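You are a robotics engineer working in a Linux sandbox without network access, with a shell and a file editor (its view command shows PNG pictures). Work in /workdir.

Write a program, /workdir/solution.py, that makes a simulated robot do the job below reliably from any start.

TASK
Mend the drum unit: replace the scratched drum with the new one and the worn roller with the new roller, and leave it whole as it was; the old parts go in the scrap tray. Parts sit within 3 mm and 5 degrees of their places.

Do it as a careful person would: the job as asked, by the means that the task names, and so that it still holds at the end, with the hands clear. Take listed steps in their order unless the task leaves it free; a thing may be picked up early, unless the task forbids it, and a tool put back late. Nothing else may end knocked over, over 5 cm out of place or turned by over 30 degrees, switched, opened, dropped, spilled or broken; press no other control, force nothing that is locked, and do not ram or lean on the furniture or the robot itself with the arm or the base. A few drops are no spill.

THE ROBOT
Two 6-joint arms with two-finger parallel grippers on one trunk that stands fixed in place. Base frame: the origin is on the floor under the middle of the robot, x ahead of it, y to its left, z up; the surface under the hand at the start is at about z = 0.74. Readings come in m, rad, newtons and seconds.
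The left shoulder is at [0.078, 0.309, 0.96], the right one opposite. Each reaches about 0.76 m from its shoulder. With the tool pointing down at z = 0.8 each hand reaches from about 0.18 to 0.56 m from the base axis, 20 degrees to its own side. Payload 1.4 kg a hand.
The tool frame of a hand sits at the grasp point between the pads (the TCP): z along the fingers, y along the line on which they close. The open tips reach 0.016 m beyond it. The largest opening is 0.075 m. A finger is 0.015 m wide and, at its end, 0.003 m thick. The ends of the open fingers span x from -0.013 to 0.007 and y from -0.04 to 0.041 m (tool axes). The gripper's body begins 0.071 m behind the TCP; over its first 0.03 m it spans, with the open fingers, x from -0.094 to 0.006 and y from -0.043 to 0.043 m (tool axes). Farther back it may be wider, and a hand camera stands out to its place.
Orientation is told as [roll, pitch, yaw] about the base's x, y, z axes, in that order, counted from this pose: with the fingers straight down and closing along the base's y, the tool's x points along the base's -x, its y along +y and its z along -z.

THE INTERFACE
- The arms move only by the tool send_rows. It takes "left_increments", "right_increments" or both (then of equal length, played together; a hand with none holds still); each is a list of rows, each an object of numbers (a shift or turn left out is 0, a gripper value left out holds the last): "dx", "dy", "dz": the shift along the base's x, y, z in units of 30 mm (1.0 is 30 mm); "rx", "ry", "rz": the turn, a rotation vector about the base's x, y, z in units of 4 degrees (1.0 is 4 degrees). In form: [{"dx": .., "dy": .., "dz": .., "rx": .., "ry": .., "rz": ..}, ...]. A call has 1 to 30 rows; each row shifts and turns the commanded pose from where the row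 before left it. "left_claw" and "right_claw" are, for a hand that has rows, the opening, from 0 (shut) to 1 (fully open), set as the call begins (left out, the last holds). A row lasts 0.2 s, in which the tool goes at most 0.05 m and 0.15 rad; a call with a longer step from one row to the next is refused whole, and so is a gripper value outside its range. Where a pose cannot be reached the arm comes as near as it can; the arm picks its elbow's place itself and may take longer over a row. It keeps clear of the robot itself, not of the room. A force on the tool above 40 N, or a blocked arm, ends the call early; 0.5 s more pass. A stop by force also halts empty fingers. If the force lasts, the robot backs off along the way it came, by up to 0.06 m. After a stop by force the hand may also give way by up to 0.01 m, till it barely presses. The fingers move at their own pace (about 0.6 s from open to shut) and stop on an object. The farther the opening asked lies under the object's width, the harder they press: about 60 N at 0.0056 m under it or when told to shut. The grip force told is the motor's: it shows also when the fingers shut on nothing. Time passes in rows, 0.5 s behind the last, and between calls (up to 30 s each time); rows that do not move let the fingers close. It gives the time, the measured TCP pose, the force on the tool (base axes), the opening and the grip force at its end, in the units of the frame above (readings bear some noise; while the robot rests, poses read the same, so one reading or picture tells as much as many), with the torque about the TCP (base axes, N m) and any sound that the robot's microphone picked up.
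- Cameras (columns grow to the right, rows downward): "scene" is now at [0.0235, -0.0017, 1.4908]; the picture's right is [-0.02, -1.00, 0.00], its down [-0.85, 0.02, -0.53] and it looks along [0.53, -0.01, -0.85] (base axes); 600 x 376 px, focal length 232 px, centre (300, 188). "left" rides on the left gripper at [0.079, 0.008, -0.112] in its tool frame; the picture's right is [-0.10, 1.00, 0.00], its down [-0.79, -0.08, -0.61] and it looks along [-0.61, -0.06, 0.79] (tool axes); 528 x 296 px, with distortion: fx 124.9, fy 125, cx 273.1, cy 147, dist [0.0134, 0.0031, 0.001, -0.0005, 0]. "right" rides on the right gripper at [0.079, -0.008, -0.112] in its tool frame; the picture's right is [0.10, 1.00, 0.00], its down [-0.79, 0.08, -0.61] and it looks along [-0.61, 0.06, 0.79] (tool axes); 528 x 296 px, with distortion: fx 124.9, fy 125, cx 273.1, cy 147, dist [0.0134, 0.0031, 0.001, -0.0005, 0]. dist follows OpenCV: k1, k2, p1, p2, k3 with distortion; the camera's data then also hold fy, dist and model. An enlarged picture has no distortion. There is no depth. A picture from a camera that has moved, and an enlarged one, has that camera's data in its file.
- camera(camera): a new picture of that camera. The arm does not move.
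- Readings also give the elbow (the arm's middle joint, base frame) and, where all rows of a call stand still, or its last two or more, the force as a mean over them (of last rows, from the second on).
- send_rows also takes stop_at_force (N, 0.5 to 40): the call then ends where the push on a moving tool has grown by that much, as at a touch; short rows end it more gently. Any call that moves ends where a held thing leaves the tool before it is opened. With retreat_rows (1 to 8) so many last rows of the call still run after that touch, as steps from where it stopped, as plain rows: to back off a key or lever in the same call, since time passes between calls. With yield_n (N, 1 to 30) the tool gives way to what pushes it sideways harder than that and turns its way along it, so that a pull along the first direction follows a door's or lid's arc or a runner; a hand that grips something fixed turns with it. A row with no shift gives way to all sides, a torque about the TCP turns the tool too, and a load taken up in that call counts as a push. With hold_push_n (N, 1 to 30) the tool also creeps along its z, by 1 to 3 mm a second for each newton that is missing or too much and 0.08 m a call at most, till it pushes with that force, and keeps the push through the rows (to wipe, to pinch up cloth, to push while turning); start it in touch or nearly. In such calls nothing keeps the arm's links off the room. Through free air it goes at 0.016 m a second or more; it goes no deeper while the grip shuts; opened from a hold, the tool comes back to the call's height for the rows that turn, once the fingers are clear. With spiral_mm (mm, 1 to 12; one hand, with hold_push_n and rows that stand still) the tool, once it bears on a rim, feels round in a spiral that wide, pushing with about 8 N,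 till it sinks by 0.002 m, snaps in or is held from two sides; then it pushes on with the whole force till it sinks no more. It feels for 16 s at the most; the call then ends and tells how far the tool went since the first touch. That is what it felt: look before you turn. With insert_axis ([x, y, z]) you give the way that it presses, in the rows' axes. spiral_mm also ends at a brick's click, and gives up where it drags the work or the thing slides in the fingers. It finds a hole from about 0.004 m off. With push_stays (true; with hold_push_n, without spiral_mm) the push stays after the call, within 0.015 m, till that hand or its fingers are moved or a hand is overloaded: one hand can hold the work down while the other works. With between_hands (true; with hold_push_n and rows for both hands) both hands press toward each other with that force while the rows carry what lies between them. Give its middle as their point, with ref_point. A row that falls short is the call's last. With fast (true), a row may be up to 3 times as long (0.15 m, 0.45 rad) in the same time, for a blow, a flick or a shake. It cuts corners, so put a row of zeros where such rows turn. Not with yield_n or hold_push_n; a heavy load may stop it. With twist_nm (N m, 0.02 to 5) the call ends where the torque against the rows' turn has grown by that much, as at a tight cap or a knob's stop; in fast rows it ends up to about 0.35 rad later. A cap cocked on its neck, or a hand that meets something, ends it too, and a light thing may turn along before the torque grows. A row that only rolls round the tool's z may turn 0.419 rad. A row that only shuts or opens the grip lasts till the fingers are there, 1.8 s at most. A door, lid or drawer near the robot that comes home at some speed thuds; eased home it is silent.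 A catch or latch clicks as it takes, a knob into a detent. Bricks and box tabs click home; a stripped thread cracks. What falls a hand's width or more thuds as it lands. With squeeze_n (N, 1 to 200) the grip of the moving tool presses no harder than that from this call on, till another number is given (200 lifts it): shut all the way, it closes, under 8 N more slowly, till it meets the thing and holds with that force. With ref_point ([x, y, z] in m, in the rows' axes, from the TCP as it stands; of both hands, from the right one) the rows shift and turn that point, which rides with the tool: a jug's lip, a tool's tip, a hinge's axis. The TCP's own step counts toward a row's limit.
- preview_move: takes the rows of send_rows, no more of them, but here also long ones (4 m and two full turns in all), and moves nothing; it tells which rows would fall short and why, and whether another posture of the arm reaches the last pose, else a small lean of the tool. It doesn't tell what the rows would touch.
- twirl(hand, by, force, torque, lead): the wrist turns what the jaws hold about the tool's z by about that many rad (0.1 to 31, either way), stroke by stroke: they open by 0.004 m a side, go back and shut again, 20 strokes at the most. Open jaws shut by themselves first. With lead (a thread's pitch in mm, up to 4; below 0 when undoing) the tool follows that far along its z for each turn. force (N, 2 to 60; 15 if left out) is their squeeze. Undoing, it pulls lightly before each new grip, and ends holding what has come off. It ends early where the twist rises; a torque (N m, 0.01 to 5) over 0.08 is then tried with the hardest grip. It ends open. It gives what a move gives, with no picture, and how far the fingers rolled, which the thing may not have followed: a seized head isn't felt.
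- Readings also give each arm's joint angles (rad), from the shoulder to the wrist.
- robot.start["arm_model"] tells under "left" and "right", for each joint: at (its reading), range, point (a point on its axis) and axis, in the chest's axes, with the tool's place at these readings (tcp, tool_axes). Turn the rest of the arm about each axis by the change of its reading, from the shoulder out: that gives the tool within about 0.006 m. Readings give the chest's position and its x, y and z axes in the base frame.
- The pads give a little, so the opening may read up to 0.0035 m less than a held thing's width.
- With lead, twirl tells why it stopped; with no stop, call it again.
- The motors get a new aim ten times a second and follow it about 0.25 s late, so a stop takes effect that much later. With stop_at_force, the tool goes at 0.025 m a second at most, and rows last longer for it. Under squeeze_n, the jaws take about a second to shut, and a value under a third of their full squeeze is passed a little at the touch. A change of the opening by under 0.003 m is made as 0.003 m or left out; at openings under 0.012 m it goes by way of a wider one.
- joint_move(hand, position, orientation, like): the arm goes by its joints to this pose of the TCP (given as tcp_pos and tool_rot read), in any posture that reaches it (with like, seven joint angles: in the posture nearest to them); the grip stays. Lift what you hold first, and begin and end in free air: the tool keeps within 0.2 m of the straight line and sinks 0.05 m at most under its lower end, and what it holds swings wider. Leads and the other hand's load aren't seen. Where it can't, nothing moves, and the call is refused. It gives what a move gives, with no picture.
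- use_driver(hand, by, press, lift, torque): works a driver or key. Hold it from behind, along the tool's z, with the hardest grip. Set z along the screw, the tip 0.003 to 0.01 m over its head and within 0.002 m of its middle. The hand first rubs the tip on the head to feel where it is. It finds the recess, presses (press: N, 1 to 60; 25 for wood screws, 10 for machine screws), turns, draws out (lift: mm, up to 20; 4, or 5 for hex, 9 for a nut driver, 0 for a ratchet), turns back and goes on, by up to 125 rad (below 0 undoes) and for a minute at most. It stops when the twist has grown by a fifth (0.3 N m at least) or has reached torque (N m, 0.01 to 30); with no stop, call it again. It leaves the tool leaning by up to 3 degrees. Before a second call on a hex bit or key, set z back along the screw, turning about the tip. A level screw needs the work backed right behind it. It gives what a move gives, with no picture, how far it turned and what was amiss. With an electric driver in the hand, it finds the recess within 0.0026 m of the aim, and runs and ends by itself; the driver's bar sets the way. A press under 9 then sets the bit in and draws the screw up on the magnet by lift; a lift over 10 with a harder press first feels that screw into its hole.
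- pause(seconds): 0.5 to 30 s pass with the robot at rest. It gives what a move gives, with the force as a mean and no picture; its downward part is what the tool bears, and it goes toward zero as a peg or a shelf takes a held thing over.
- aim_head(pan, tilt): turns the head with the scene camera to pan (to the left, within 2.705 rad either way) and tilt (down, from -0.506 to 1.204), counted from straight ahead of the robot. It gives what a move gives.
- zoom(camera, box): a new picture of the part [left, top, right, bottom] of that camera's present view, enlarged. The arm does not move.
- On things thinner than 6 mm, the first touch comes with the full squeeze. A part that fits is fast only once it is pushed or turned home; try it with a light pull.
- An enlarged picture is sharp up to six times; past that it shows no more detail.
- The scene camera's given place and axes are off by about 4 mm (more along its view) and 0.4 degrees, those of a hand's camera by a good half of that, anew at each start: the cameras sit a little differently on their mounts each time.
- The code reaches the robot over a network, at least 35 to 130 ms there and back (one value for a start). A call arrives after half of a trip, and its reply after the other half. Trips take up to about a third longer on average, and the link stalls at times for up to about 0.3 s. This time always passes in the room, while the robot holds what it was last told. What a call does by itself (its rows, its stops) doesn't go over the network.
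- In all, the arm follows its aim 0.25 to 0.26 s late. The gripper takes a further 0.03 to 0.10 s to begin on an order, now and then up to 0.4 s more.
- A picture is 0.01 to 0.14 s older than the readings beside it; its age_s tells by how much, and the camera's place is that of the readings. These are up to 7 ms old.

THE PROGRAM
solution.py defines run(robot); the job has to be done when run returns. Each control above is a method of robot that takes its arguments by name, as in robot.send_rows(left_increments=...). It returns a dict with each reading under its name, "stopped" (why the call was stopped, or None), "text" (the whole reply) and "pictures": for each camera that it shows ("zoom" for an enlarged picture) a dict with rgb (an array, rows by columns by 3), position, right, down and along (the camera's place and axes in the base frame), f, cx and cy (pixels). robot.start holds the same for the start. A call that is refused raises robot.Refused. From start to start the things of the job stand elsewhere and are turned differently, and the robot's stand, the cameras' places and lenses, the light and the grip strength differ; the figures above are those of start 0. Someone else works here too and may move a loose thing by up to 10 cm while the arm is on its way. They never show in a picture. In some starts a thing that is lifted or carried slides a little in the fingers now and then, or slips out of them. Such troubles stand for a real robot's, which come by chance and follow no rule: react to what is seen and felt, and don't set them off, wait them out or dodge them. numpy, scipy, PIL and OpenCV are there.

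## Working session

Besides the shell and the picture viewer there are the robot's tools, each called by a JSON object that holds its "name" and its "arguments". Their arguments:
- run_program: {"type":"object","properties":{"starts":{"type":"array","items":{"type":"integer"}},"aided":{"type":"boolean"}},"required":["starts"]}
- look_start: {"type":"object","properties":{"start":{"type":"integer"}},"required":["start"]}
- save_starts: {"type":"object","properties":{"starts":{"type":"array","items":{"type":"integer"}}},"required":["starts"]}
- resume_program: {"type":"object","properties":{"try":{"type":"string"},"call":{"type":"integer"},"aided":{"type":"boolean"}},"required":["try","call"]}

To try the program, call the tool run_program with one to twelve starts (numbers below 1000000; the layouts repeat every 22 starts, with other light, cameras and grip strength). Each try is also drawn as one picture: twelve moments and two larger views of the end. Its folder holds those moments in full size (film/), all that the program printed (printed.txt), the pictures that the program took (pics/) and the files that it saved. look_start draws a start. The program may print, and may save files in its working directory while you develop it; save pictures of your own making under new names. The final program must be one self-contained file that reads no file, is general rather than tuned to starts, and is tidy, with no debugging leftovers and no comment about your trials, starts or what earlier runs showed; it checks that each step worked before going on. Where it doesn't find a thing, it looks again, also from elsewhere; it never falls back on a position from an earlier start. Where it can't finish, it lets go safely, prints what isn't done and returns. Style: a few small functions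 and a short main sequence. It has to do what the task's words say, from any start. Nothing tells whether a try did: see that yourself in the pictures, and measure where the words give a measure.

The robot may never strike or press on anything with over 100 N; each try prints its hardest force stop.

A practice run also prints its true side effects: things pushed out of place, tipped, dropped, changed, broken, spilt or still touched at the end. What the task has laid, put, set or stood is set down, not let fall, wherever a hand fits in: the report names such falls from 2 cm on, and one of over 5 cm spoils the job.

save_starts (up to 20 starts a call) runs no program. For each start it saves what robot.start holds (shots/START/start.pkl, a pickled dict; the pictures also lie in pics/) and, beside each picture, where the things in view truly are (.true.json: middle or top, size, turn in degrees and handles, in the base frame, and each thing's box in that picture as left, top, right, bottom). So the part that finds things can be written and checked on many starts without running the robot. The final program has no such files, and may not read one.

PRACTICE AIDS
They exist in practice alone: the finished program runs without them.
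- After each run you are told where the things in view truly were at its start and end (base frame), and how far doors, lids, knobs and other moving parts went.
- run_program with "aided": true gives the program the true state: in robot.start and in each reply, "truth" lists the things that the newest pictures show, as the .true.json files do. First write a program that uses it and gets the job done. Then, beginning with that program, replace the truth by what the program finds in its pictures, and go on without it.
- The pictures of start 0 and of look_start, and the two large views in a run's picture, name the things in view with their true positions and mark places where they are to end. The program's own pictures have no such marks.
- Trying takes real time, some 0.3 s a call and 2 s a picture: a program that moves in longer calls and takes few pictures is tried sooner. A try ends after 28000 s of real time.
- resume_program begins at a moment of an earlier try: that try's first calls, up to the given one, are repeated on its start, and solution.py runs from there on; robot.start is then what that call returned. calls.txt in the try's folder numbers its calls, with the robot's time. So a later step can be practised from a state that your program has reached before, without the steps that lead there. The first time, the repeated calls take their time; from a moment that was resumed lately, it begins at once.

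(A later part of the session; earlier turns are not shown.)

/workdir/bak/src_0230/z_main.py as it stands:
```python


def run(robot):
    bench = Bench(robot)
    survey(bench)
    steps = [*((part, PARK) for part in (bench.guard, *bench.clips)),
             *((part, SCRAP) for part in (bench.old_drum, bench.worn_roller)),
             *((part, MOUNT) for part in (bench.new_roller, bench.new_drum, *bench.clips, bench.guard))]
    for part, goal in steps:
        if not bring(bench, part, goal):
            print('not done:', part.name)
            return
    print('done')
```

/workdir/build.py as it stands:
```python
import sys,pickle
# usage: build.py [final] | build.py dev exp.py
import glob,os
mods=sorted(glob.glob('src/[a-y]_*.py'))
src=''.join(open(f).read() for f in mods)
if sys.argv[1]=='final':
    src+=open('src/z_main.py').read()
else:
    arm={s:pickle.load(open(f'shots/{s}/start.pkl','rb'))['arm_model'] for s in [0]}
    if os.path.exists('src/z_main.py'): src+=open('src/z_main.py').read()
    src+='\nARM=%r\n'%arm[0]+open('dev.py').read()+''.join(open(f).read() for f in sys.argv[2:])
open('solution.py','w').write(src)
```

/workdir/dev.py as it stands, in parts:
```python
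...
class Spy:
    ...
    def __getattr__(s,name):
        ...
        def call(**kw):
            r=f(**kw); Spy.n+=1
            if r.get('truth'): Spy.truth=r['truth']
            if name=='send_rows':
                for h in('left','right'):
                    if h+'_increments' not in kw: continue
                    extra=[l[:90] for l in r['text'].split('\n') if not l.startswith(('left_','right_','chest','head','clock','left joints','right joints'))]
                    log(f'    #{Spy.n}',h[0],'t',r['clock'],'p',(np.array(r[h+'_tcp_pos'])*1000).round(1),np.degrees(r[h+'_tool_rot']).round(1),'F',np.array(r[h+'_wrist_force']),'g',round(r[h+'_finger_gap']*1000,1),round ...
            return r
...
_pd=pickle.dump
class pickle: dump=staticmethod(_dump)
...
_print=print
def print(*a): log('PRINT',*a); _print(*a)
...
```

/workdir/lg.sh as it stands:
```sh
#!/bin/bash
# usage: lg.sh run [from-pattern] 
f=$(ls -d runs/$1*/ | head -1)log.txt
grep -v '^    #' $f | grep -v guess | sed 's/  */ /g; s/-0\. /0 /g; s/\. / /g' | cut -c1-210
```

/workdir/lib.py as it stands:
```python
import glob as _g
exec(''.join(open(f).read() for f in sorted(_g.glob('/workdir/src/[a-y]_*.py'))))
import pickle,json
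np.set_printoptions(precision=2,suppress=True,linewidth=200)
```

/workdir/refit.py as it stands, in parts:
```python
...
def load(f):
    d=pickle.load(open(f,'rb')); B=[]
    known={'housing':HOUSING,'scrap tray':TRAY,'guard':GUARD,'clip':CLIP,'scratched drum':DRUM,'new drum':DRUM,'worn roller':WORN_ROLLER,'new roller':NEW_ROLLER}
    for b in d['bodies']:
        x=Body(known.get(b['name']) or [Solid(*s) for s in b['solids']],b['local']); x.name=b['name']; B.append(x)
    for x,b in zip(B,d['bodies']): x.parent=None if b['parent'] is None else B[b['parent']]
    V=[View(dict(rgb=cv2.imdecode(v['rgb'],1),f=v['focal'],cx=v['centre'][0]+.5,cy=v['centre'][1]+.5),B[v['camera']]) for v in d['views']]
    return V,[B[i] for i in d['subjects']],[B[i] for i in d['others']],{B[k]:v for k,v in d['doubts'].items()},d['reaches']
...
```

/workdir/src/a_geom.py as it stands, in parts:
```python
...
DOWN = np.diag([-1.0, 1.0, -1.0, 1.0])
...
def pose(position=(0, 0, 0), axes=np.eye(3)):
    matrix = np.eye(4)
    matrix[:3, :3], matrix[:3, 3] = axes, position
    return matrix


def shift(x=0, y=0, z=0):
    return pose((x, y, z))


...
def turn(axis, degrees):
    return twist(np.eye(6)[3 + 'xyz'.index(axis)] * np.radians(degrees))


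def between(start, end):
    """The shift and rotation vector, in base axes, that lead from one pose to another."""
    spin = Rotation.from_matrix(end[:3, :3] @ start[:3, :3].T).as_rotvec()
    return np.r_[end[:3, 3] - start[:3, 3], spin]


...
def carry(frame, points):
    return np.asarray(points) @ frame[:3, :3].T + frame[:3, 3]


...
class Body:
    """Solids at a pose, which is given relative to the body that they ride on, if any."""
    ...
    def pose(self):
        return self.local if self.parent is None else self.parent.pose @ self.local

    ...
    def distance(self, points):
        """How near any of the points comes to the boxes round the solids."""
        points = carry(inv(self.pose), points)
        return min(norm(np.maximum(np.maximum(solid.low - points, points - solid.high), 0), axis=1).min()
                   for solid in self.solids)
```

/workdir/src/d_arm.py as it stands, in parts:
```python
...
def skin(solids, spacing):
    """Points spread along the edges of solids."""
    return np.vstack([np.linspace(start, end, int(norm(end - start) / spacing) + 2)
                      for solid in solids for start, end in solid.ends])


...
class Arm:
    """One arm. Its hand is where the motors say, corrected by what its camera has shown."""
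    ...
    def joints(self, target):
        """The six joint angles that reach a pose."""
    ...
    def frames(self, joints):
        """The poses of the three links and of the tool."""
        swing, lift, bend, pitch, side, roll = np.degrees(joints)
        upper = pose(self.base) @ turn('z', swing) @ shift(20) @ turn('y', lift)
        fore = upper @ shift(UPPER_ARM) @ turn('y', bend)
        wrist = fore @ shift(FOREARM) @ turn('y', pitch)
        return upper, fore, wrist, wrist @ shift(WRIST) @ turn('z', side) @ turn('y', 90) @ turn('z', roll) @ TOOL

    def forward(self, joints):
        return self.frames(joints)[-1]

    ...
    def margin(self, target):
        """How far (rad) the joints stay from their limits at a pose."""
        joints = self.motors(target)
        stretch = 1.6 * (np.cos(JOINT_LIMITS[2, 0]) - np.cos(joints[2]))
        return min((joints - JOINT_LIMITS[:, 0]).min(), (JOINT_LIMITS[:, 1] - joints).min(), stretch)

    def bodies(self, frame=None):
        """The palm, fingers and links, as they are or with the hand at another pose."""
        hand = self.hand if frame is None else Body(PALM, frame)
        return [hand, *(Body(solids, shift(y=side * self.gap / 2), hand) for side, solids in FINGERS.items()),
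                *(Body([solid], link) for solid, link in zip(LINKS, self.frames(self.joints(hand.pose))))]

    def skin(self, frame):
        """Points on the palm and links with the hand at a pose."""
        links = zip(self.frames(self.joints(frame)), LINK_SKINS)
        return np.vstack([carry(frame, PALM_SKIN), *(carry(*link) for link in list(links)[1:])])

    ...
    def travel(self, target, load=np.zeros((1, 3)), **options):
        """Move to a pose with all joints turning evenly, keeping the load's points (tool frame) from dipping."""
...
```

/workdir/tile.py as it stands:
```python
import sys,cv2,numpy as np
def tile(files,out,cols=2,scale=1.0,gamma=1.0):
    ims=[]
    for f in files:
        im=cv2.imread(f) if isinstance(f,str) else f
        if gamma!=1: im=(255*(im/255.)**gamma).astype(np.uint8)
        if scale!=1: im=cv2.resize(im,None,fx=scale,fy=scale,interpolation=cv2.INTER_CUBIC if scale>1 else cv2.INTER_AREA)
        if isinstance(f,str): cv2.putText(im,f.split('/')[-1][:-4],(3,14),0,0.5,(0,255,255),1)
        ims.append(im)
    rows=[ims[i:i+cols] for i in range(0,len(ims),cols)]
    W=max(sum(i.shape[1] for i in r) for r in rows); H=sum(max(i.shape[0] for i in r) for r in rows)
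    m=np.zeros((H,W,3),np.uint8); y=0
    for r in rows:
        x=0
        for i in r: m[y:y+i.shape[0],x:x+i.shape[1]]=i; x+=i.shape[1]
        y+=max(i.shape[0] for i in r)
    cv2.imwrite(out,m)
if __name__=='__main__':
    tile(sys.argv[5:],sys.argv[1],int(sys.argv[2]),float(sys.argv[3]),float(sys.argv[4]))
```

View /workdir/runs/029_start15/film.png

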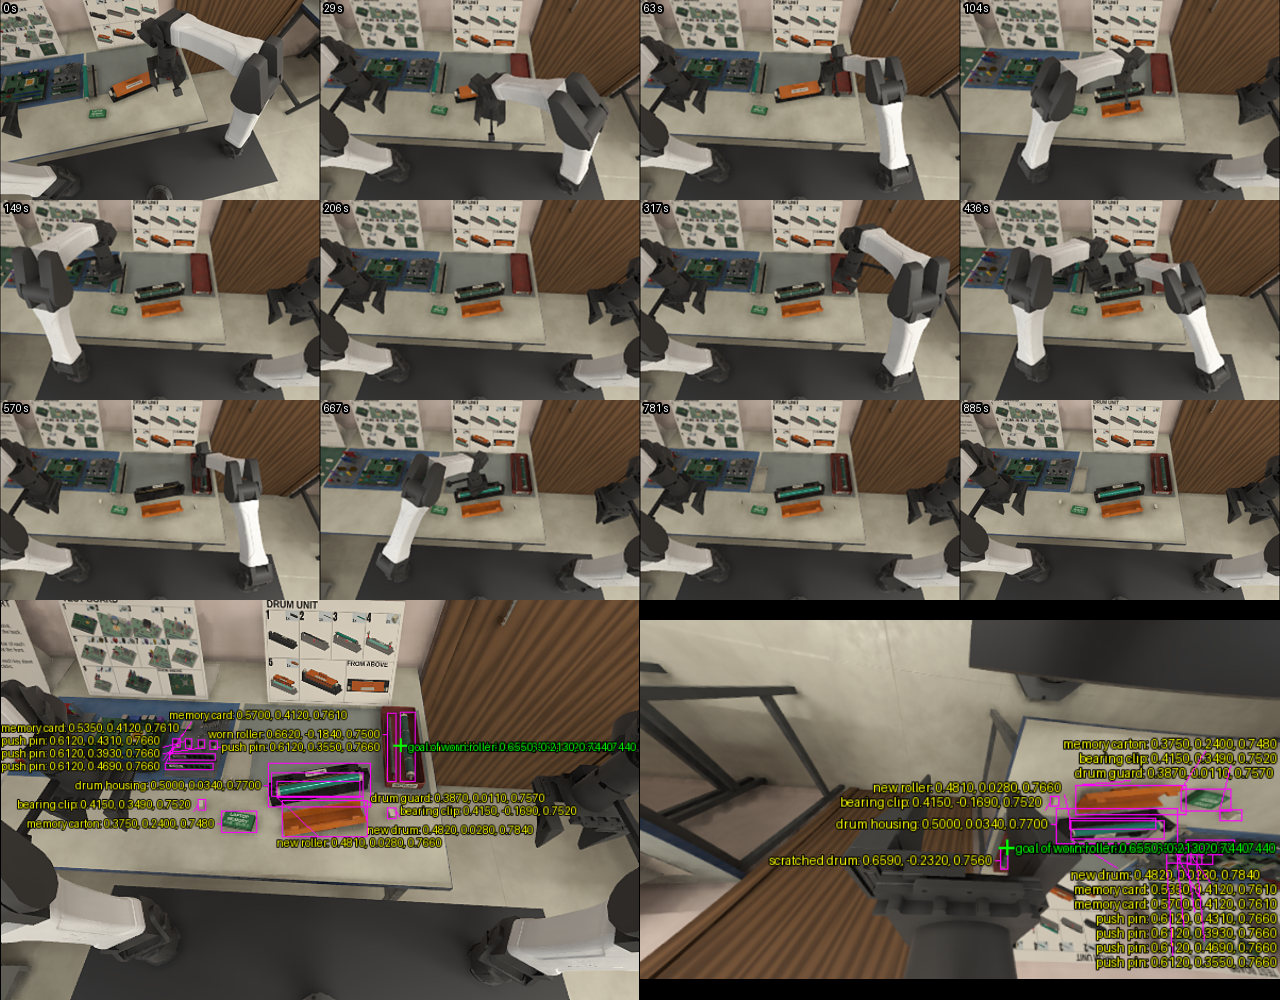

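```bash
cd /workdir && ./lg.sh 029_start11 | head -34 | cut -c1-190; grep -B9 -m1 'missed the guard' runs/029_start11/log.txt | cut -c1-170;  grep -B12 -m1 'missed the clip' runs/029_start11/log.txt | cut -c1-170; echo; grep -A9 'search new drum' runs/029_start13/log.txt | head -12 | cut -c1-170
```

```text
 search housing #5 [[382.0, 140.0, 39.0], [754.0, 33.0, 87.0], [435.0, 203.0, 72.0], [758.0, -56.0, 102.0]]
 f009 #10 v1 H92 G95 c83 c82 od42 wr0 | H[-10.1 2.9 0 0 0 0] cam[0 -4.9 -8.5 0.2 0 0] | at [392.8 134.6 740 -141.3] H-true[-4.1 -4.6 0 -0.3]
 search scrap tray #11 [[562.0, -119.0, 0.0], [396.0, 133.0, 33.0], [289.0, 125.0, 171.0], [455.0, -81.0, 138.0]]
 f011 #13 v1 tray90 | tray[0.6 -0.1 0 0 0 0] | at [551.6 -117.6 740 0]
 search new drum #14 [[510.0, 343.0, 6.0], [601.0, -195.0, 0.0], [565.0, 339.0, 171.0], [692.0, -196.0, 177.0]]
 f013 #16 v1 nd94 | nd[1.7 1.1 3.2 0 -0.4 0] | at [496.5 339 761.2 4.8] nd-true[-2.5 -3 -2.8 -0.2]
 search new roller #17 [[514.0, 297.0, 6.0], [370.0, 163.0, 39.0], [477.0, 545.0, 87.0], [436.0, 116.0, 39.0]]
 f018 #22 v1 nr91 | nr[-0.8 0.4 2.3 0 -0.3 0.8] | at [501 294.3 754.3 4.8] nr-true[-2 -2.7 -3.7 -0.2]
 f019 #24 v1 tip46 tip79 | cam[-0.5 -2.5 -4 0 0 0] | at [268.8 156.6 857.8 179.6]
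 f020 #28 v1 tip66 tip81 | cam[1.4 -2.2 -2.6 0 0 0] | at [267.8 38.4 856.9 -179.7]
bring guard #31
 f021 #32 v1 H92 G95 c84 c82 od47 wr0 | H[-0.1 0 0 0 0 0] | at [392.9 134.7 740 -141.3] H-true[-4 -4.5 0 -0.3]
 f022 #33 v1 G96 | G[0.1 -0.1 0.1 -0.1 -0.4 -0.1] | at [400 125.7 809.1 -141.4] G-true[-4.1 -3.9 -0.2 -0.4]
 misfit [0.1 0.2 0.9] [ 0.1 -0.1 0.1 -0.1 -0.4 -0.1]
hold_down right #34
 f023 #39 v1 H92 G89 c84 c82 od30 wr0 | H[0.1 0 0 0 0 0] | at [392.7 134.6 740 -141.3] H-true[-4.1 -4.6 0 -0.3]
 f024 #39 v2 H76 G41 c55 c34 od27 wr0 | hand[4 -2.4 -2.3 -0.9 -0.1 -0.4] H[0 0 0 0 0 0] | at [392.7 134.6 740 -141.3] H-true[-4.1 -4.6 0 -0.3]
 f025 #42 v1 H90 G71 c84 c82 od56 wr0 | H[0 0 0 0 0 0] | at [392.7 134.6 740 -141.3] H-true[-4.2 -4.6 0 -0.3]
 f026 #43 v3 H95 G98 c84 c95 od36 wr0 | hand[1 -4 -1.5 -2.1 -0.1 -0.4] H[0 0 0 0 0 0] | at [392.7 134.6 740 -141.3] H-true[-4.1 -4.6 0 -0.3]
 f027 #46 v1 H92 G93 c84 c82 od62 wr0 | H[0 0 0 0 0 0] | at [392.7 134.6 740 -141.3] H-true[-4.1 -4.6 0 -0.3]
 f028 #47 v3 H95 G98 c86 c95 od41 wr0 | hand[-0.2 0.3 0.4 0 -0.1 0] H[0 0 0 0 0 0] | at [392.7 134.6 740 -141.3] H-true[-4.1 -4.6 0 -0.3]
take left guard #53
 f029 #64 v1 H92 G80 c0 c49 od0 wr0 | H[-0.8 -0.1 0 0 0 0] | at [393.3 135.2 740 -141.3] H-true[-3.6 -4 0 -0.3]
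 f030 #64 v2 H59 G10 c16 c27 od0 wr0 | hand[4.9 -1.1 -1.7 -0.1 -1.9 -1] H[0 0 0 0 0 0] | at [393.3 135.2 740 -141.3] H-true[-3.6 -4 0 -0.3]
 f031 #64 v2 H93 G94 c87 c85 od82 wr0 | hand[-1.3 4.9 1.4 2.1 0.2 -0.9] H[0 0 0 0 0 0] | at [393.3 135.2 740 -141.4] H-true[-3.6 -4 0 -0.4]
 f032 #74 v1 H92 G77 c0 c49 od0 wr0 | H[-0.4 -0.1 0 0 0 0] | at [393.5 135.5 740 -141.4] H-true[-3.3 -3.7 0 -0.4]
 f033 #75 v3 H93 G90 c87 c85 od82 wr0 | hand[0.1 0.1 -0.2 0.1 -0.1 0] H[0 0 0 0 0 0] | at [393.5 135.5 740 -141.4] H-true[-3.3 -3.7 0 -0.4]
 f034 #85 v1 H92 G77 c0 c49 od0 wr0 | H[-0.3 -0.1 0 0 0 0] | at [393.7 135.7 740 -141.3] H-true[-4.1 -4.5 0 -0.3]
 f035 #86 v3 H94 G90 c87 c85 od82 wr0 | hand[0 -0.1 0 0 0 0] H[0 0 0 0 0 0] | at [393.7 135.7 740 -141.3] H-true[-4.1 -4.5 0 -0.3]
 f036 #96 v1 H92 G77 c0 c49 od0 wr0 | H[-0.3 -0.1 0 0 0 0] | at [393.9 135.9 740 -141.3] H-true[-4 -4.3 0 -0.3]
 f037 #97 v3 H93 G89 c87 c85 od76 wr0 | hand[0 0 0 0 0 0] H[0 0 0 0 0 0] | at [393.9 135.9 740 -141.3] H-true[-4 -4.3 0 -0.3]
 f038 #107 v1 H91 G77 c0 c48 od0 wr0 | H[-0.3 -0.1 0 0 0 0] | at [394 136.2 740 -141.3] H-true[-3.8 -4 0 -0.3]
 f039 #108 v3 H94 G90 c87 c85 od82 wr0 | hand[-0.1 0 0 0 0 0] H[0 0 0 0 0 0] | at [394 136.2 740 -141.3] H-true[-3.8 -4 0 -0.3]
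PRINT guard: the grip missed the guard
    #111 l t 114.7 p [397.2 134.2 878.5] [  0.  -24.8 -50.5] F [-1.  -0.7  0.2] g 72.1 0 ['left hand out of reach, approached as far as the arm can: row 1 (row 1: the arm
    #112 l t 115.5 p [397.2 134.2 878.5] [  0.  -24.8 -50.5] F [-0.9  0.  -0.8] g 72.1 0 ['left hand out of reach, approached as far as the arm can: row 1 (row 1: the arm
    #113 l t 116.3 p [397.2 134.2 878.5] [  0.  -24.8 -50.5] F [ 0.7  0.5 -0.3] g 72.1 0 ['left hand out of reach, approached as far as the arm can: row 1 (row 1: the arm
    #114 l t 117.0 p [397.2 134.2 878.5] [  0.  -24.8 -50.5] F [-0.3  1.4  0.7] g 72.1 0 ['left hand out of reach, approached as far as the arm can: row 1 (row 1: the arm
    #115 l t 117.8 p [397.2 134.2 878.5] [  0.  -24.8 -50.5] F [ 0.4 -0.5  0. ] g 72.1 0 ['left hand out of reach, approached as far as the arm can: row 1 (row 1: the arm
    #116 l t 118.5 p [397.2 134.2 878.5] [  0.  -24.8 -50.5] F [0.6 0.1 0.9] g 72.1 0 ['left hand out of reach, approached as far as the arm can: row 1 (row 1: the arm wo
    #117 l t 119.7 p [397.2 134.2 878.5] [  0.  -24.8 -50.5] F [-0.1  0.4  0.8] g 72.1 0 ['left hand out of reach, approached as far as the arm can: row 3 (row 3: the arm
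    #118 l t 124.6 p [397.8 134.1 878.5] [  0.1 -24.9 -50.6] F [-0.3  1.   0.4] g 0.0 0 
    #119 l t 125.8 p [397.  134.7 877.8] [  0.  -24.8 -50.6] F [-0.7  0.3 -1. ] g 71.7 0 
PRINT guard: the grip missed the guard
  f155 #697 v3 H90 c83 od85 wr0 | hand[0.4 0.1 0.2 0 -0.2 -0.1] H[0 0 0 0 0 0] | at [397 144.8 740 -141.8] H-true[-3.8 -4.4 0 0.2]
    #698 l t 863.1 p [486.1 238.6 871.5] [  0.4 -11.4  36.1] F [0.2 0.1 1. ] g 37.1 0 ['left hand out of reach, approached as far as the arm can: row 1 (row 1: the arm wo
    #699 l t 863.9 p [486.1 238.6 871.5] [  0.4 -11.4  36.1] F [-0.8  0.   1.4] g 37.1 0 ['left hand out of reach, approached as far as the arm can: row 1 (row 1: the arm
    #700 l t 864.6 p [486.  238.6 871.4] [  0.5 -11.4  36.1] F [-0.5 -0.1  0. ] g 37.1 0 ['left hand out of reach, approached as far as the arm can: row 1 (row 1: the arm
    #701 l t 865.4 p [486.  238.6 871.4] [  0.5 -11.4  36.1] F [-0.1 -0.1  0.5] g 37.1 0 ['left hand out of reach, approached as far as the arm can: row 1 (row 1: the arm
    #702 l t 866.1 p [486.  238.6 871.4] [  0.5 -11.4  36.1] F [-0.7 -0.2  1.6] g 37.1 0 ['left hand out of reach, approached as far as the arm can: row 1 (row 1: the arm
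    #703 l t 866.9 p [486.  238.6 871.4] [  0.5 -11.4  36.1] F [-0.5  0.3 -0.2] g 37.1 0 ['left hand out of reach, approached as far as the arm can: row 1 (row 1: the arm
    #704 l t 867.6 p [486.  238.6 871.3] [  0.5 -11.4  36.1] F [-1.  -0.1 -0.3] g 37.1 0 ['left hand out of reach, approached as far as the arm can: row 1 (row 1: the arm
    #705 l t 868.5 p [486.  238.6 871.3] [  0.5 -11.4  36.1] F [-1.  -0.5  0.8] g 37.1 0 ['left hand out of reach, approached as far as the arm can: row 1 (row 1: the arm
    #706 l t 871.0 p [486.  238.6 871.3] [  0.5 -11.4  36.1] F [-1.1  0.5  1. ] g 37.1 0 ['left hand out of reach, approached as far as the arm can: row 10 (row 10: the a
    #707 l t 874.0 p [486.3 239.8 870.7] [  0.6 -11.5  36.1] F [ 0.1  0.4 -0.1] g 0.0 31 
    #708 l t 874.9 p [486.2 239.  870.4] [  0.6 -11.5  36. ] F [0.9 0.  0.4] g 36.0 0 
PRINT clip: the grip missed the clip

  search new drum #11 [[546.0, 22.0, 93.0], [536.0, 91.0, 108.0], [625.0, -293.0, 0.0], [711.0, -293.0, 177.0]]
      guess new drum [548.8  14.9 756.8  92.4] [0.63]
      guess new drum [540.9 113.3 757.8  95.8] [0.19]
      guess new drum [ 606.8 -289.3  758.9    0.1] [0.01]
      guess new drum [ 703.5 -291.1  756.7  179.9] [0.01]
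  f010 #16 v1 nd51 | nd[0 -0.3 -1.2 0 0 -0.3] | at [549 14.9 756.8 92.2] nd-true[3 -2.1 4.8 0.2]
  f011 #16 v1 nd51 | nd[0 -0.4 -1.2 0 0 -0.2] | at [549.1 14.9 756.8 92.2] nd-true[3.1 -2.1 4.8 0.2]
  f012 #16 v1 nd51 | nd[0 -0.3 -1.2 0 0 -0.3] | at [549 14.9 756.8 92.2] nd-true[3 -2.1 4.8 0.2]
  f013 #17 v1 nd19 | nd[-0.5 -1.2 0.7 0 -0.1 -1.9] | at [542.1 112.9 758.7 93.9] nd-true[-3.9 95.9 6.7 1.9]
  f014 #17 v1 nd12 | nd[1.2 1.7 3.4 0 -0.1 -0.1] | at [542.2 112 761.4 91.7] nd-true[-3.8 95 9.4 -0.3]
--
  search new drum #20 [[538.0, 20.0, 96.0], [581.0, -161.0, 105.0], [552.0, -56.0, 102.0], [634.0, -350.0, 111.0]]
```

```bash
cd /workdir && ./lg.sh 029_start14 | grep -B12 -A22 -m1 'lost from sight' | cut -c1-190; ./lg.sh 029_start8 | grep -B9 -A3 -m1 'lost from sight' | cut -c1-190; ls runs/029_start10/over* runs/029_start13/over* | head -30
```

```text
 f136 #388 v1 H90 nd83 nr72 | H[0 0.1 0 0 0 0] | at [461.8 -81.2 740 -118.2] H-true[3.1 -3.3 0 -0.2]
 f137 #389 v1 nd96 | nd[-0.5 0.4 0.2 0 0.1 0.1] | at [445.7 -72 784.2 -118.1] nd-true[2.7 -4 0.2 -0.1]
 misfit [0.5 0.6 0.3] [-0.5 0.4 0.2 0 0.1 0.1]
bring clip #389
 f138 #390 v1 H89 nd84 nr72 | H[0 0 0 0 0 0] | at [461.8 -81.2 740 -118.2] H-true[3 -3.3 0 -0.2]
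 f139 #391 v1 c84 | c[0 -0.1 0 0 0 0] | at [322.2 248.9 757.6 -118.2] c-true[3.2 -3.1 0.5 -0.2]
take left clip #391
 f140 #394 v1 c17 | c[-3.3 -3.8 -0.1 0 0.4 -0.5] hand[-0.4 -0.2 -0.5 0.1 0 0] | at [320.4 253.6 757.5 -118.7] c-true[-5.6 18.6 0.4 0.3]
 f141 #394 v1 c84 | c[-0.7 0.9 -0.1 0 0.5 1.1] hand[-0.2 0 -0.6 0.1 0 0] | at [319.7 254.1 757.5 -119.1] c-true[-6.2 19.2 0.4 -0.1]
 f142 #396 v1 c0 | c[-1.2 0.5 0 0 0 -0.1] hand[0.1 -0.1 0 0 0 0] | at [320.8 254.9 757.5 -119.2] c-true[-36.2 88 0.4 -0.2]
 f143 #396 v1 c0 | c[0 0 0 0 0 0] hand[0 0 0 0 0 0] | at [353.7 257.6 757.5 -121.1] c-true[-3.2 90.7 0.4 -2.1]
 f144 #396 v1 c2 | c[2.1 -0.7 0 0 0 -0.1] hand[-0.1 0.1 -0.2 0 0 0] | at [352 256.1 757.5 -121.2] c-true[-4.9 89.2 0.4 -2.2]
PRINT clip: the clip is lost from sight
 f145 #399 v1 H90 nd82 nr72 | H[0 0 0 0 0 0] | at [461.8 -81.2 740 -118.2] H-true[3 -3.3 0 -0.2]
 f146 #400 v1 c0 | c[0 0 0 0 0 0] | at [319.7 254.1 757.5 -119.1] c-true[-37.2 87.2 0.4 -0.1]
 f147 #400 v1 c0 | c[0 0 0 0 0 0] | at [319.7 254.1 757.5 -131.1] c-true[-37.2 87.2 0.4 -12.1]
 f148 #400 v1 c0 | c[0 0 0 0 0 0] | at [319.7 254.1 757.5 -131.1] c-true[-37.2 87.2 0.4 -12.1]
 f149 #401 v1 c9 | c[1.1 -0.1 -0.5 0 0 0] | at [504.8 39.8 806.6 -118.1] c-true[147.8 -127.2 49.5 0.9]
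 search clip #402 [[357.0, 541.0, 56.0], [593.0, 127.0, 28.0], [559.0, 131.0, 0.0], [287.0, -90.0, 56.0]]
 f186 #407 v1 c47 | c[-0.6 0 0 0 0 0.3] | at [627.2 148.9 757.6 170] c-true[270.2 -18.1 0.5 19]
 f187 #407 v1 c36 | c[1.3 -0.4 0 0 0 -0.7] | at [631 148.8 757.6 163] c-true[274 -18.2 0.5 12]
 f188 #407 v1 c47 | c[1.8 -0.3 0 0 0 -0.5] | at [630.5 148.8 757.6 163.2] c-true[273.5 -18.2 0.5 12.2]
 f189 #408 v1 c38 | c[-0.1 0.1 0 0 0 0.4] | at [269.4 -114.7 757.6 -151.6] c-true[-87.6 -281.7 0.5 -32.6]
 f190 #408 v1 c0 | c[0.2 0.9 0 0 0 0] | at [279.4 -116.6 757.6 -164] c-true[-278.6 71.4 0.5 43]
 f191 #408 v1 c0 | c[0.2 0.9 0 0 0 0] | at [279.4 -116.6 757.6 -164] c-true[-278.6 71.4 0.5 43]
 search clip #411 [[505.0, 5.0, 56.0], [488.0, -27.0, 56.0], [422.0, -149.0, 84.0], [477.0, -121.0, 0.0]]
 f228 #416 v1 c0 | c[0 0 0 0 0 0] | at [504.7 5.4 757.6 56.3] c-true[-53.3 193.4 0.5 -6.7]
 f229 #416 v1 c0 | c[0 0 0 0 0 0] | at [504.7 5.4 757.6 56.3] c-true[-53.3 193.4 0.5 -6.7]
 f230 #416 v1 c0 | c[0 0 0 0 0 0] | at [504.7 5.4 757.6 56.3] c-true[-53.3 193.4 0.5 -6.7]
 f231 #417 v1 c0 | c[0 0 0 0 0 0] | at [504.7 5.4 757.6 76.3] c-true[-53.3 193.4 0.5 13.3]
 f232 #417 v1 c0 | c[0 0 0 0 0 0] | at [504.7 5.4 757.6 76.3] c-true[-53.3 193.4 0.5 13.3]
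 f233 #417 v1 c0 | c[0 0 0 0 0 0] | at [504.7 5.4 757.6 76.3] c-true[-53.3 193.4 0.5 13.3]
 f234 #420 v1 c0 | c[0 0 0 0 0 0] | at [319.7 254.1 757.5 -119.1] c-true[-37.2 87.2 0.4 -0.1]
 f235 #420 v1 c0 | c[0 0 0 0 0 0] | at [313.8 289.5 757.5 -121.1] c-true[-43.2 122.5 0.4 -2.1]
 f236 #420 v1 c0 | c[0 0 0 0 0 0] | at [313.8 289.5 757.5 -121.1] c-true[-43.2 122.5 0.4 -2.1]
 f151 #439 v1 c47 | c[0 0.2 0 0 0 0.4] | at [302.2 -269.6 757.6 -58.1] c-true[3.2 1.4 0.5 0.9]
 f152 #439 v1 c35 | c[-1.5 -0.3 0 0 0 -0.9] | at [302.7 -270.8 757.6 -67.4] c-true[3.7 0.2 0.5 -8.4]
 f153 #439 v1 c47 | c[-2.4 -0.3 0 0 0 4.4] | at [302.3 -270 757.6 -62.1] c-true[3.3 1 0.5 -3.1]
take right clip #439
 f154 #442 v1 c20 | c[-1.1 -0.4 0 0 0 2.6] hand[0 0 0.2 0 0 0] | at [301.5 -269.2 757.6 -59.5] c-true[1.5 56.8 0.5 -1.5]
 f155 #442 v1 c93 | c[-1.2 0.6 0 0.1 0.1 4.7] hand[-0.1 0 0 0 0 0] | at [301.7 -297.5 757.6 -57.4] c-true[1.7 28.5 0.5 0.6]
 f156 #445 v1 c2 | c[1.4 -2 0.1 0 0 -0.2] hand[0.3 0.1 0.5 0 0 0] | at [300.7 -299.8 757.7 -57.6] c-true[-0.3 62.2 0.6 0.4]
 f157 #445 v1 c17 | c[-0.6 -0.4 0 0.1 0 1.3] hand[0 0 0 0 0 0] | at [299 -325.2 757.6 -50.1] c-true[-2 36.8 0.5 7.9]
 f158 #445 v1 c19 | c[-0.8 -0.4 0 0.2 0 0.6] hand[0 0 0.1 0 0 0] | at [298.8 -325.1 757.6 -50.8] c-true[-2.2 37 0.5 7.2]
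PRINT clip: the clip is lost from sight
 f159 #448 v1 H81 c86 nd91 nr2 | H[0 0 0 0 0 0] | at [499.1 -77.4 740 -59.9] H-true[3.3 1.7 0 0.1]
 f160 #449 v1 c0 | c[0 0 0 0 0 0] | at [301.7 -297.5 757.6 -57.4] c-true[0.7 64.5 0.5 0.6]
 f161 #449 v1 c3 | c[-0.8 -1 0 0 0 0.2] | at [303.8 -328.3 757.6 -67.2] c-true[2.8 33.7 0.5 -9.2]
runs/029_start10/over_17.jpg
runs/029_start10/over_29.jpg
runs/029_start10/over_38.jpg
runs/029_start10/over_41.jpg
runs/029_start10/over_5.jpg
runs/029_start10/over_53.jpg
runs/029_start10/over_56.jpg
runs/029_start10/over_57.jpg
runs/029_start10/over_60.jpg
runs/029_start10/over_61.jpg
runs/029_start10/over_64.jpg
runs/029_start10/over_65.jpg
runs/029_start10/over_68.jpg
runs/029_start10/over_69.jpg
runs/029_start10/over_72.jpg
runs/029_start10/over_73.jpg
runs/029_start10/over_76.jpg
runs/029_start10/over_77.jpg
runs/029_start10/over_8.jpg
runs/029_start10/over_80.jpg
runs/029_start10/over_81.jpg
runs/029_start10/over_84.jpg
runs/029_start10/over_85.jpg
runs/029_start13/over_11.jpg
runs/029_start13/over_20.jpg
runs/029_start13/over_32.jpg
runs/029_start13/over_5.jpg
runs/029_start13/over_8.jpg
```

```bash
cd /workdir && grep -E '^    #(54|55|56|57|58) ' runs/029_start11/log.txt; grep -h -o 'out of reach.*' runs/029_start11/calls.txt | head -3; sed -n 54,58p runs/029_start11/calls.txt | cut -c1-400;  python3 tile.py v/a.png 2 1 0.8 runs/029_start10/over_29.jpg runs/029_start13/f010.jpg runs/029_start14/over_402.jpg runs/029_start8/f151.jpg
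```

```text
    #54 l t 71.3 p [397.1 137.3 880.6] [ -0.1 -24.3 -50.1] F [-2.6  0.7  0.4] g 72.1 0 ['left hand out of reach, approached as far as the arm can: row 16 (row 16: the arm would me']
    #55 l t 72.0 p [397.  135.3 878.5] [  0.  -24.7 -50.4] F [-4.3  2.4 -0.6] g 72.1 0 ['left hand out of reach, approached as far as the arm can: row 1 (row 1: the arm would meet']
    #56 l t 72.8 p [397.3 134.4 878.8] [  0.  -24.8 -50.5] F [-0.5  1.7 -1.5] g 72.1 0 ['left hand out of reach, approached as far as the arm can: row 1 (row 1: the arm would meet']
    #57 l t 73.5 p [397.3 134.4 878.6] [  0.  -24.8 -50.5] F [ 0.2 -0.3 -0.3] g 72.1 0 ['left hand out of reach, approached as far as the arm can: row 1 (row 1: the arm would meet']
    #58 l t 74.3 p [397.3 134.4 878.6] [  0.  -24.8 -50.5] F [-0.1  0.1  0.8] g 72.1 0 ['left hand out of reach, approached as far as the arm can: row 1 (row 1: the arm would meet']
54 71.3 s send_rows
55 72.0 s send_rows
56 72.8 s send_rows
57 73.5 s send_rows
58 74.3 s send_rows
```

View /workdir/v/a.png

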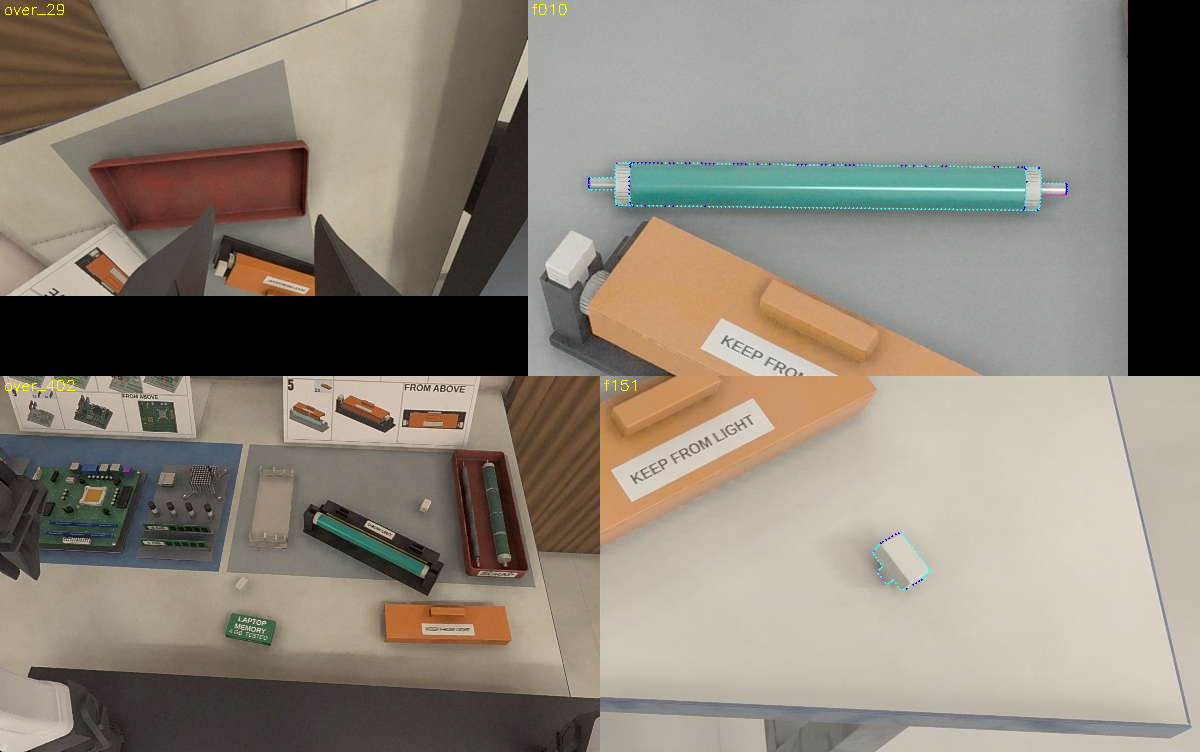

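```bash
cd /workdir && python3 - <<'E'
import json,glob
t=json.load(open(glob.glob('shots/0/pics/*scene.true.json')[0]))
t=t['things'] if isinstance(t,dict) else t
for x in t[:12]:
    if any(k in x['name'] for k in('clip','guard','new drum')): print(x)
E
sed -i 's/extra=\[l\[:90\]/extra=[l[:200]/' dev.py
cat > exp_r.py <<'E'
def run(robot):
    for h in ('left','right'): _print(h,robot.start[h+'_tcp_pos'],robot.start[h+'_tool_rot'],robot.start[h+'_elbow'],robot.start[h+'_joint angles'])
    _print(robot.send_rows(left_increments=[{'dz':-0.5}])['text'][:400])
    for d in ({'dz':-1},{'dx':-1},{'dy':1},{'dy':-1},{'rz':2},{'rz':-2},{'ry':2},{'ry':-2}):
        _print(d,robot.preview_move(left_increments=[d])['text'][:300])
E
python3 build.py dev exp_r.py
```

```text
{'name': 'new drum', 'centre': [0.474, 0.173, 0.764], 'size': [0.267, 0.024, 0.024], 'yaw': 15.0, 'tilt': 0, 'foot_top_z': [0.752, 0.776], 'box': [240, 162, 258, 223]}
{'name': 'drum guard', 'centre': [0.436, -0.073, 0.796], 'size': [0.216, 0.063, 0.041], 'yaw': -88.0, 'tilt': 0, 'foot_top_z': [0.775, 0.817], 'box': [285, 183, 350, 205]}
{'name': 'bearing clip', 'centre': [0.418, 0.055, 0.802], 'size': [0.014, 0.024, 0.025], 'yaw': -88.0, 'tilt': 0, 'foot_top_z': [0.789, 0.814], 'box': [277, 193, 282, 201]}
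{'name': 'bearing clip', 'centre': [0.425, -0.201, 0.802], 'size': [0.014, 0.024, 0.025], 'yaw': -88.0, 'tilt': 0, 'foot_top_z': [0.789, 0.814], 'box': [352, 189, 358, 197]}
```

{"name": "resume_program", "arguments": {"try": "runs/029_start11", "call": 56}}

```text
start 11: the program ran to its end; ended at 74 s after 9 calls; force stops 0; side effects: wj housing is still touched; picture: runs/030_start11/film.png
truly, at the start (base frame, m): drum housing middle [0.397, 0.139, 0.77], turned -141.0 degrees; new roller middle [0.503, 0.297, 0.758], turned 5.0 degrees; new drum middle [0.499, 0.342, 0.764], turned 5.0 degrees; drum guard middle [0.394, 0.142, 0.796], turned -141.0 degrees; bearing clip middle [0.485, 0.233, 0.802], turned -141.0 degrees; bearing clip middle [0.285, 0.073, 0.802], turned -141.0 degrees; scratched drum middle [0.385, 0.153, 0.784], turned -141.0 degrees; scrap top [0.555, -0.113, 0.744], turned -90.0 degrees; memory carton middle [0.275, 0.34, 0.748], turned -98.0 degrees; roller rest middle [0.501, 0.322, 0.752], turned 5.0 degrees; push pin middle [0.512, 0.455, 0.766], turned 90.0 degrees; memory card middle [0.435, 0.512, 0.761], turned -90.0 degrees; push pin middle [0.512, 0.493, 0.766], turned 90.0 degrees; memory card middle [0.47, 0.512, 0.761], turned -90.0 degrees; push pin middle [0.512, 0.531, 0.766], turned 90.0 degrees; scrap tray middle [0.555, -0.113, 0.756], turned -90.0 degrees
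truly, at the end (base frame, m): drum housing middle [0.397, 0.139, 0.77], turned -141.0 degrees; new roller middle [0.503, 0.297, 0.758], turned 5.0 degrees; new drum middle [0.499, 0.342, 0.764], turned 5.0 degrees; drum guard middle [0.394, 0.142, 0.796], turned -141.0 degrees; bearing clip middle [0.485, 0.234, 0.802], turned -141.0 degrees; bearing clip middle [0.285, 0.074, 0.802], turned -141.0 degrees; scratched drum middle [0.385, 0.154, 0.784], turned -141.0 degrees; scrap top [0.555, -0.113, 0.744], turned -90.0 degrees; roller rest middle [0.501, 0.322, 0.752], turned 5.0 degrees; memory carton middle [0.275, 0.34, 0.748], turned -98.0 degrees; scrap tray middle [0.555, -0.113, 0.756], turned -90.0 degrees; push pin middle [0.512, 0.455, 0.766], turned 90.0 degrees; push pin middle [0.512, 0.493, 0.766], turned 90.0 degrees; memory card middle [0.435, 0.512, 0.761], turned -90.0 degrees; memory card middle [0.47, 0.512, 0.761], turned -90.0 degrees; finned cooler middle [0.597, 0.482, 0.762], turned -90.0 degrees
left [0.3974, 0.1344, 0.8789] [0.0, -0.433, -0.881] [0.141, 0.2639, 1.2151] [0.421, 0.262, 0.0, 1.951, 0.538, 1.384, -0.422]
right [0.3275, 0.0281, 0.782] [0.141, 0.021, -0.917] [0.1871, -0.1729, 1.17] [0.782, 0.649, 0.0, 1.806, 0.545, 1.567, 1.702]
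clock: 73.5
left_tcp_pos: [0.3973, 0.134, 0.8783]
left_tool_rot: [0.0, -0.433, -0.883]
left_wrist_force: [-0.7, 1.7, 0.6]
left_torque: [0.05, -0.02, -0.03]
left_finger_gap: 0.0721
left_finger_force: 0.0
left_joint angles: [0.422, 0.264, 0.0, 1.951, 0.536, 1.384, -0.422]
left_elbow: [0.141, 0.2639, 1.2151]
left hand out of reach, approached as far as the arm can: row 1 (row 1: the arm would meet th
{'dz': -1} left hand would fall short: row 1 (row 1: the arm would meet the other arm; short by 0.03 m and 0.0 rad; no clear posture reaches the last pose from here; it does with the tool turned by [-0.157, 0.192, -0.105] rad about the base axes)
{'dx': -1} left hand would fall short: row 1 (row 1: the arm would meet the other arm; short by 0.03 m and 0.0 rad; another posture of the arm reaches the last pose)
{'dy': 1} every row is in reach
{'dy': -1} left hand would fall short: row 1 (row 1: the arm would meet the other arm; short by 0.03 m and 0.0 rad; no clear posture reaches the last pose from here; it does with the tool turned by [-0.297, 0.367, -0.227] rad about the base axes)
{'rz': 2} every row is in reach
{'rz': -2} left hand would fall short: row 1 (row 1: the arm would meet the other arm; short by 0.0 m and 0.14 rad; no clear posture reaches the last pose from here; it does with the tool turned by [-0.122, 0.209, -0.105] rad about the base axes)
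{'ry': 2} every row is in reach
{'ry': -2} left hand would fall short: row 1 (row 1: the arm would meet the other arm; short by 0.0 m and 0.14 rad; no clear posture reaches the last pose from here; it does with the tool turned by [-0.14, 0.192, -0.122] rad about the base axes)
```

```bash
cd /workdir && cat > t9.py <<'E'
from lib import *
st=pickle.load(open('shots/11/start.pkl','rb'))
class R: start=st
def arms(lp,lr,rp,rr,gl=0.072,gr=0):
    rd=dict(st); rd.update(left_tcp_pos=lp,left_tool_rot=lr,right_tcp_pos=rp,right_tool_rot=rr,left_finger_gap=gl,right_finger_gap=gr)
    return [Arm(R,n,rd) for n in('left','right')]
def report(L,Rr):
    A,B=L.bodies(),Rr.bodies(); names=['palm','f-','f+','upper','fore','wrist']
    out=[]
    for a,na in zip(A,names):
      for i,sa in enumerate(a.solids):
        for b,nb in zip(B,names):
          for j,sb in enumerate(b.solids):
            pa=carry(a.pose,skin([sa],4)); pb=carry(b.pose,skin([sb],4))
            out.append((round(min(Body([sb],b.pose).distance(pa),Body([sa],a.pose).distance(pb)),1),f'{na}{i}',f'{nb}{j}'))
    print(sorted(out)[:6])
L,Rr=arms([0.3974, 0.1344, 0.8789],[0.0, -0.433, -0.881],[0.3275, 0.0281, 0.782],[0.141, 0.021, -0.917]); report(L,Rr)
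for a in (L,Rr): print([f[:3,3].round() for f in a.frames(a.joints(a.told))], a.camera.pose[:3,3].round())
E
python3 t9.py; grep -E '^    #(6[0-9][0-9]) r' runs/029_start11/log.txt | tail -1 | cut -c1-120; grep -c 'out of reach' runs/02[169]_start*/log.txt
```

```text
[(np.float64(35.0), 'f-1', 'palm0'), (np.float64(45.0), 'f-1', 'palm1'), (np.float64(45.1), 'f-2', 'palm1'), (np.float64(45.7), 'f-2', 'wrist0'), (np.float64(46.1), 'f-0', 'palm0'), (np.float64(46.4), 'f-1', 'wrist0')]
[array([ 78., 292., 960.]), array([ 141.,  264., 1215.]), array([ 353.,  169., 1117.]), array([397., 134., 879.])] [ 271.  274. 1077.]
[array([  74., -286.,  960.]), array([ 187., -173., 1170.]), array([ 330.,  -31., 1019.]), array([328.,  28., 782.])] [ 190.  -54. 1078.]
    #682 r t 845.8 p [371.   88.  785.1] [ -9.3   0.6 127.8] F [-0.8 -0.4 25.4] g 0.0 45 
runs/021_start0/log.txt:0
runs/021_start1/log.txt:0
runs/021_start2/log.txt:0
runs/021_start3/log.txt:0
runs/021_start4/log.txt:0
runs/021_start5/log.txt:6
runs/026_start0/log.txt:0
runs/026_start2/log.txt:0
runs/026_start3/log.txt:0
runs/026_start5/log.txt:0
runs/026_start6/log.txt:0
runs/026_start7/log.txt:0
runs/026_start8/log.txt:0
runs/026_start9/log.txt:0
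runs/029_start10/log.txt:0
runs/029_start11/log.txt:358
runs/029_start12/log.txt:0
runs/029_start13/log.txt:0
runs/029_start14/log.txt:0
runs/029_start15/log.txt:0
runs/029_start8/log.txt:3
runs/029_start9/log.txt:0
```

```bash
cd /workdir && ls runs/030_start11/film; python3 - <<'E'
import cv2
im=cv2.imread('/workdir/runs/030_start11/film.png'); cv2.imwrite('/workdir/v/a.png',im[600:])
E
```

```text
00_0s.png
01_8s.png
02_14s.png
03_19s.png
04_24s.png
05_33s.png
06_49s.png
07_54s.png
08_60s.png
09_66s.png
10_71s.png
11_74s.png
```

View /workdir/v/a.png

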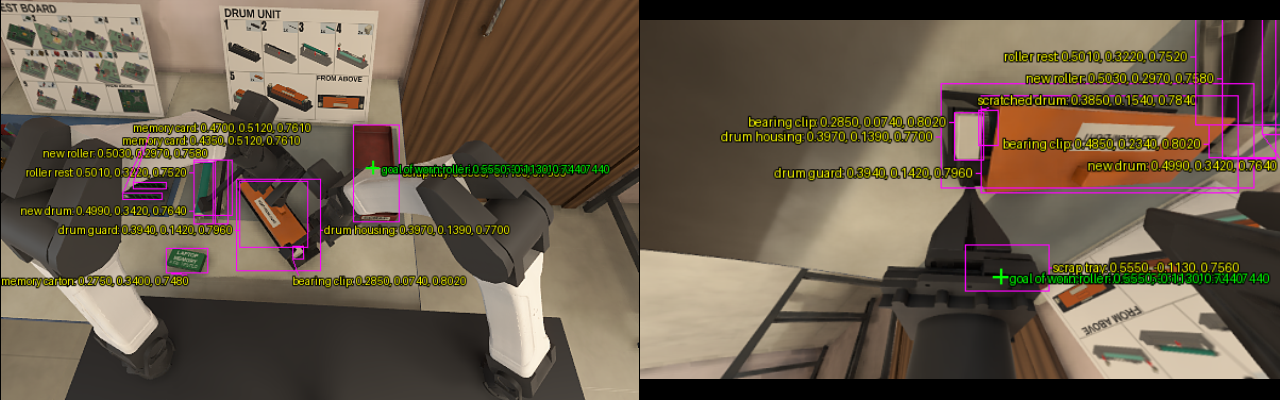

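```bash
cd /workdir && cat > exp_r.py <<'E'
def run(robot):
    rd=dict(robot.start); L,R=[Arm(robot,n,rd) for n in('left','right')]
    rng=np.random.default_rng(1); out=[]
    def rows(steps): return [dict(zip(('dx', 'dy', 'dz', 'rx', 'ry', 'rz'), [*s[:3] / 30, *np.degrees(s[3:]) / 4])) for s in steps]
    L.travel(L.home,gap=40); R.travel(R.home,gap=0)
    for k in range(10):
        while True:
            T=shift(rng.uniform(350,520),rng.uniform(-100,40),rng.uniform(880,900))@turn('z',rng.uniform(0,360))@turn('y',rng.uniform(0,25))@turn('z',rng.uniform(0,360))@DOWN
            if R.margin(T)>0.2: break
        R.travel(T); n=0
        while n<16:
            G=shift(*(T[:3,3]+(rng.uniform(-60,60),0,rng.uniform(0,90))))@turn('z',rng.uniform(0,360))@turn('y',rng.uniform(0,25))@turn('z',rng.uniform(0,360))@DOWN
            S=shift(0,300,0)@G
            if min(L.margin(G),L.margin(S))<0.15: continue
            n+=1
            path=[L.forward(j) for j in np.linspace(L.joints(L.told),L.joints(S),8)]+[G]
            r=robot.preview_move(left_increments=rows([between(*p) for p in zip(path,path[1:])]))['text']
            out.append((R.told,G,r))
            if len(out)<5: _print(r[:250])
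    _pd(out,open('probe.pkl','wb'))
E
python3 build.py dev exp_r.py
```

```text
(no output)
```

{"name": "run_program", "arguments": {"starts": [0]}}

```text
start 0: the program ran to its end; ended at 90 s after 179 calls; force stops 0; side effects: none; picture: runs/031_start0/film.png
truly, at the start (base frame, m): drum housing middle [0.441, -0.073, 0.77], turned -88.0 degrees; new roller middle [0.486, 0.13, 0.758], turned 15.0 degrees; new drum middle [0.474, 0.173, 0.764], turned 15.0 degrees; drum guard middle [0.436, -0.073, 0.796], turned -88.0 degrees; bearing clip middle [0.418, 0.055, 0.802], turned -88.0 degrees; bearing clip middle [0.425, -0.201, 0.802], turned -88.0 degrees; scratched drum middle [0.422, -0.073, 0.784], turned -88.0 degrees; scrap top [0.555, -0.313, 0.744], turned -90.0 degrees; memory card middle [0.435, 0.312, 0.761], turned -90.0 degrees; memory card middle [0.47, 0.312, 0.761], turned -90.0 degrees; push pin middle [0.512, 0.369, 0.766], turned 90.0 degrees; push pin middle [0.512, 0.331, 0.766], turned 90.0 degrees; push pin middle [0.512, 0.293, 0.766], turned 90.0 degrees; main board middle [0.52, 0.54, 0.759], turned -90.0 degrees; scrap tray middle [0.555, -0.313, 0.756], turned -90.0 degrees; push pin middle [0.512, 0.255, 0.766], turned 90.0 degrees
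truly, at the end (base frame, m): drum housing middle [0.441, -0.073, 0.77], turned -88.0 degrees; new roller middle [0.486, 0.13, 0.758], turned 15.0 degrees; new drum middle [0.474, 0.173, 0.764], turned 15.0 degrees; drum guard middle [0.436, -0.073, 0.796], turned -88.0 degrees; bearing clip middle [0.418, 0.055, 0.802], turned -88.0 degrees; bearing clip middle [0.425, -0.201, 0.802], turned -88.0 degrees; scratched drum middle [0.422, -0.073, 0.784], turned -88.0 degrees; scrap top [0.555, -0.313, 0.744], turned -90.0 degrees; memory carton middle [0.275, 0.14, 0.748], turned -98.0 degrees; roller rest middle [0.479, 0.154, 0.752], turned 15.0 degrees; memory card middle [0.435, 0.312, 0.761], turned -90.0 degrees; memory card middle [0.47, 0.312, 0.761], turned -90.0 degrees; push pin middle [0.512, 0.369, 0.766], turned 90.0 degrees; scrap tray middle [0.555, -0.313, 0.756], turned -90.0 degrees; push pin middle [0.512, 0.331, 0.766], turned 90.0 degrees; push pin middle [0.512, 0.293, 0.766], turned 90.0 degrees
left hand would fall short: row 8 (row 8: the arm would meet the other arm; short by 0.078 m and 0.0 rad; no clear posture reaches the last pose from here; it does with the tool turned by [-0.489, -0.175, -0.017] rad about the base axes)
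left hand would fall short: row 8 (row 8: the arm would meet the other arm; short by 0.042 m and 0.0 rad; no clear posture reaches the last pose from here; it does with the tool turned by [-0.332, -0.401, 0.0] rad about the base axes)
left hand would fall short: row 8 (row 8: the arm would meet the other arm; short by 0.11 m and 0.0 rad; no clear posture reaches the last pose from here)
left hand would fall short: row 8 (row 8: the arm would meet the other arm; short by 0.094 m and 0.0 rad; no clear posture reaches the last pose from here; it does with the tool turned by [0.087, -0.506, 0.087] rad about the base axes)
```

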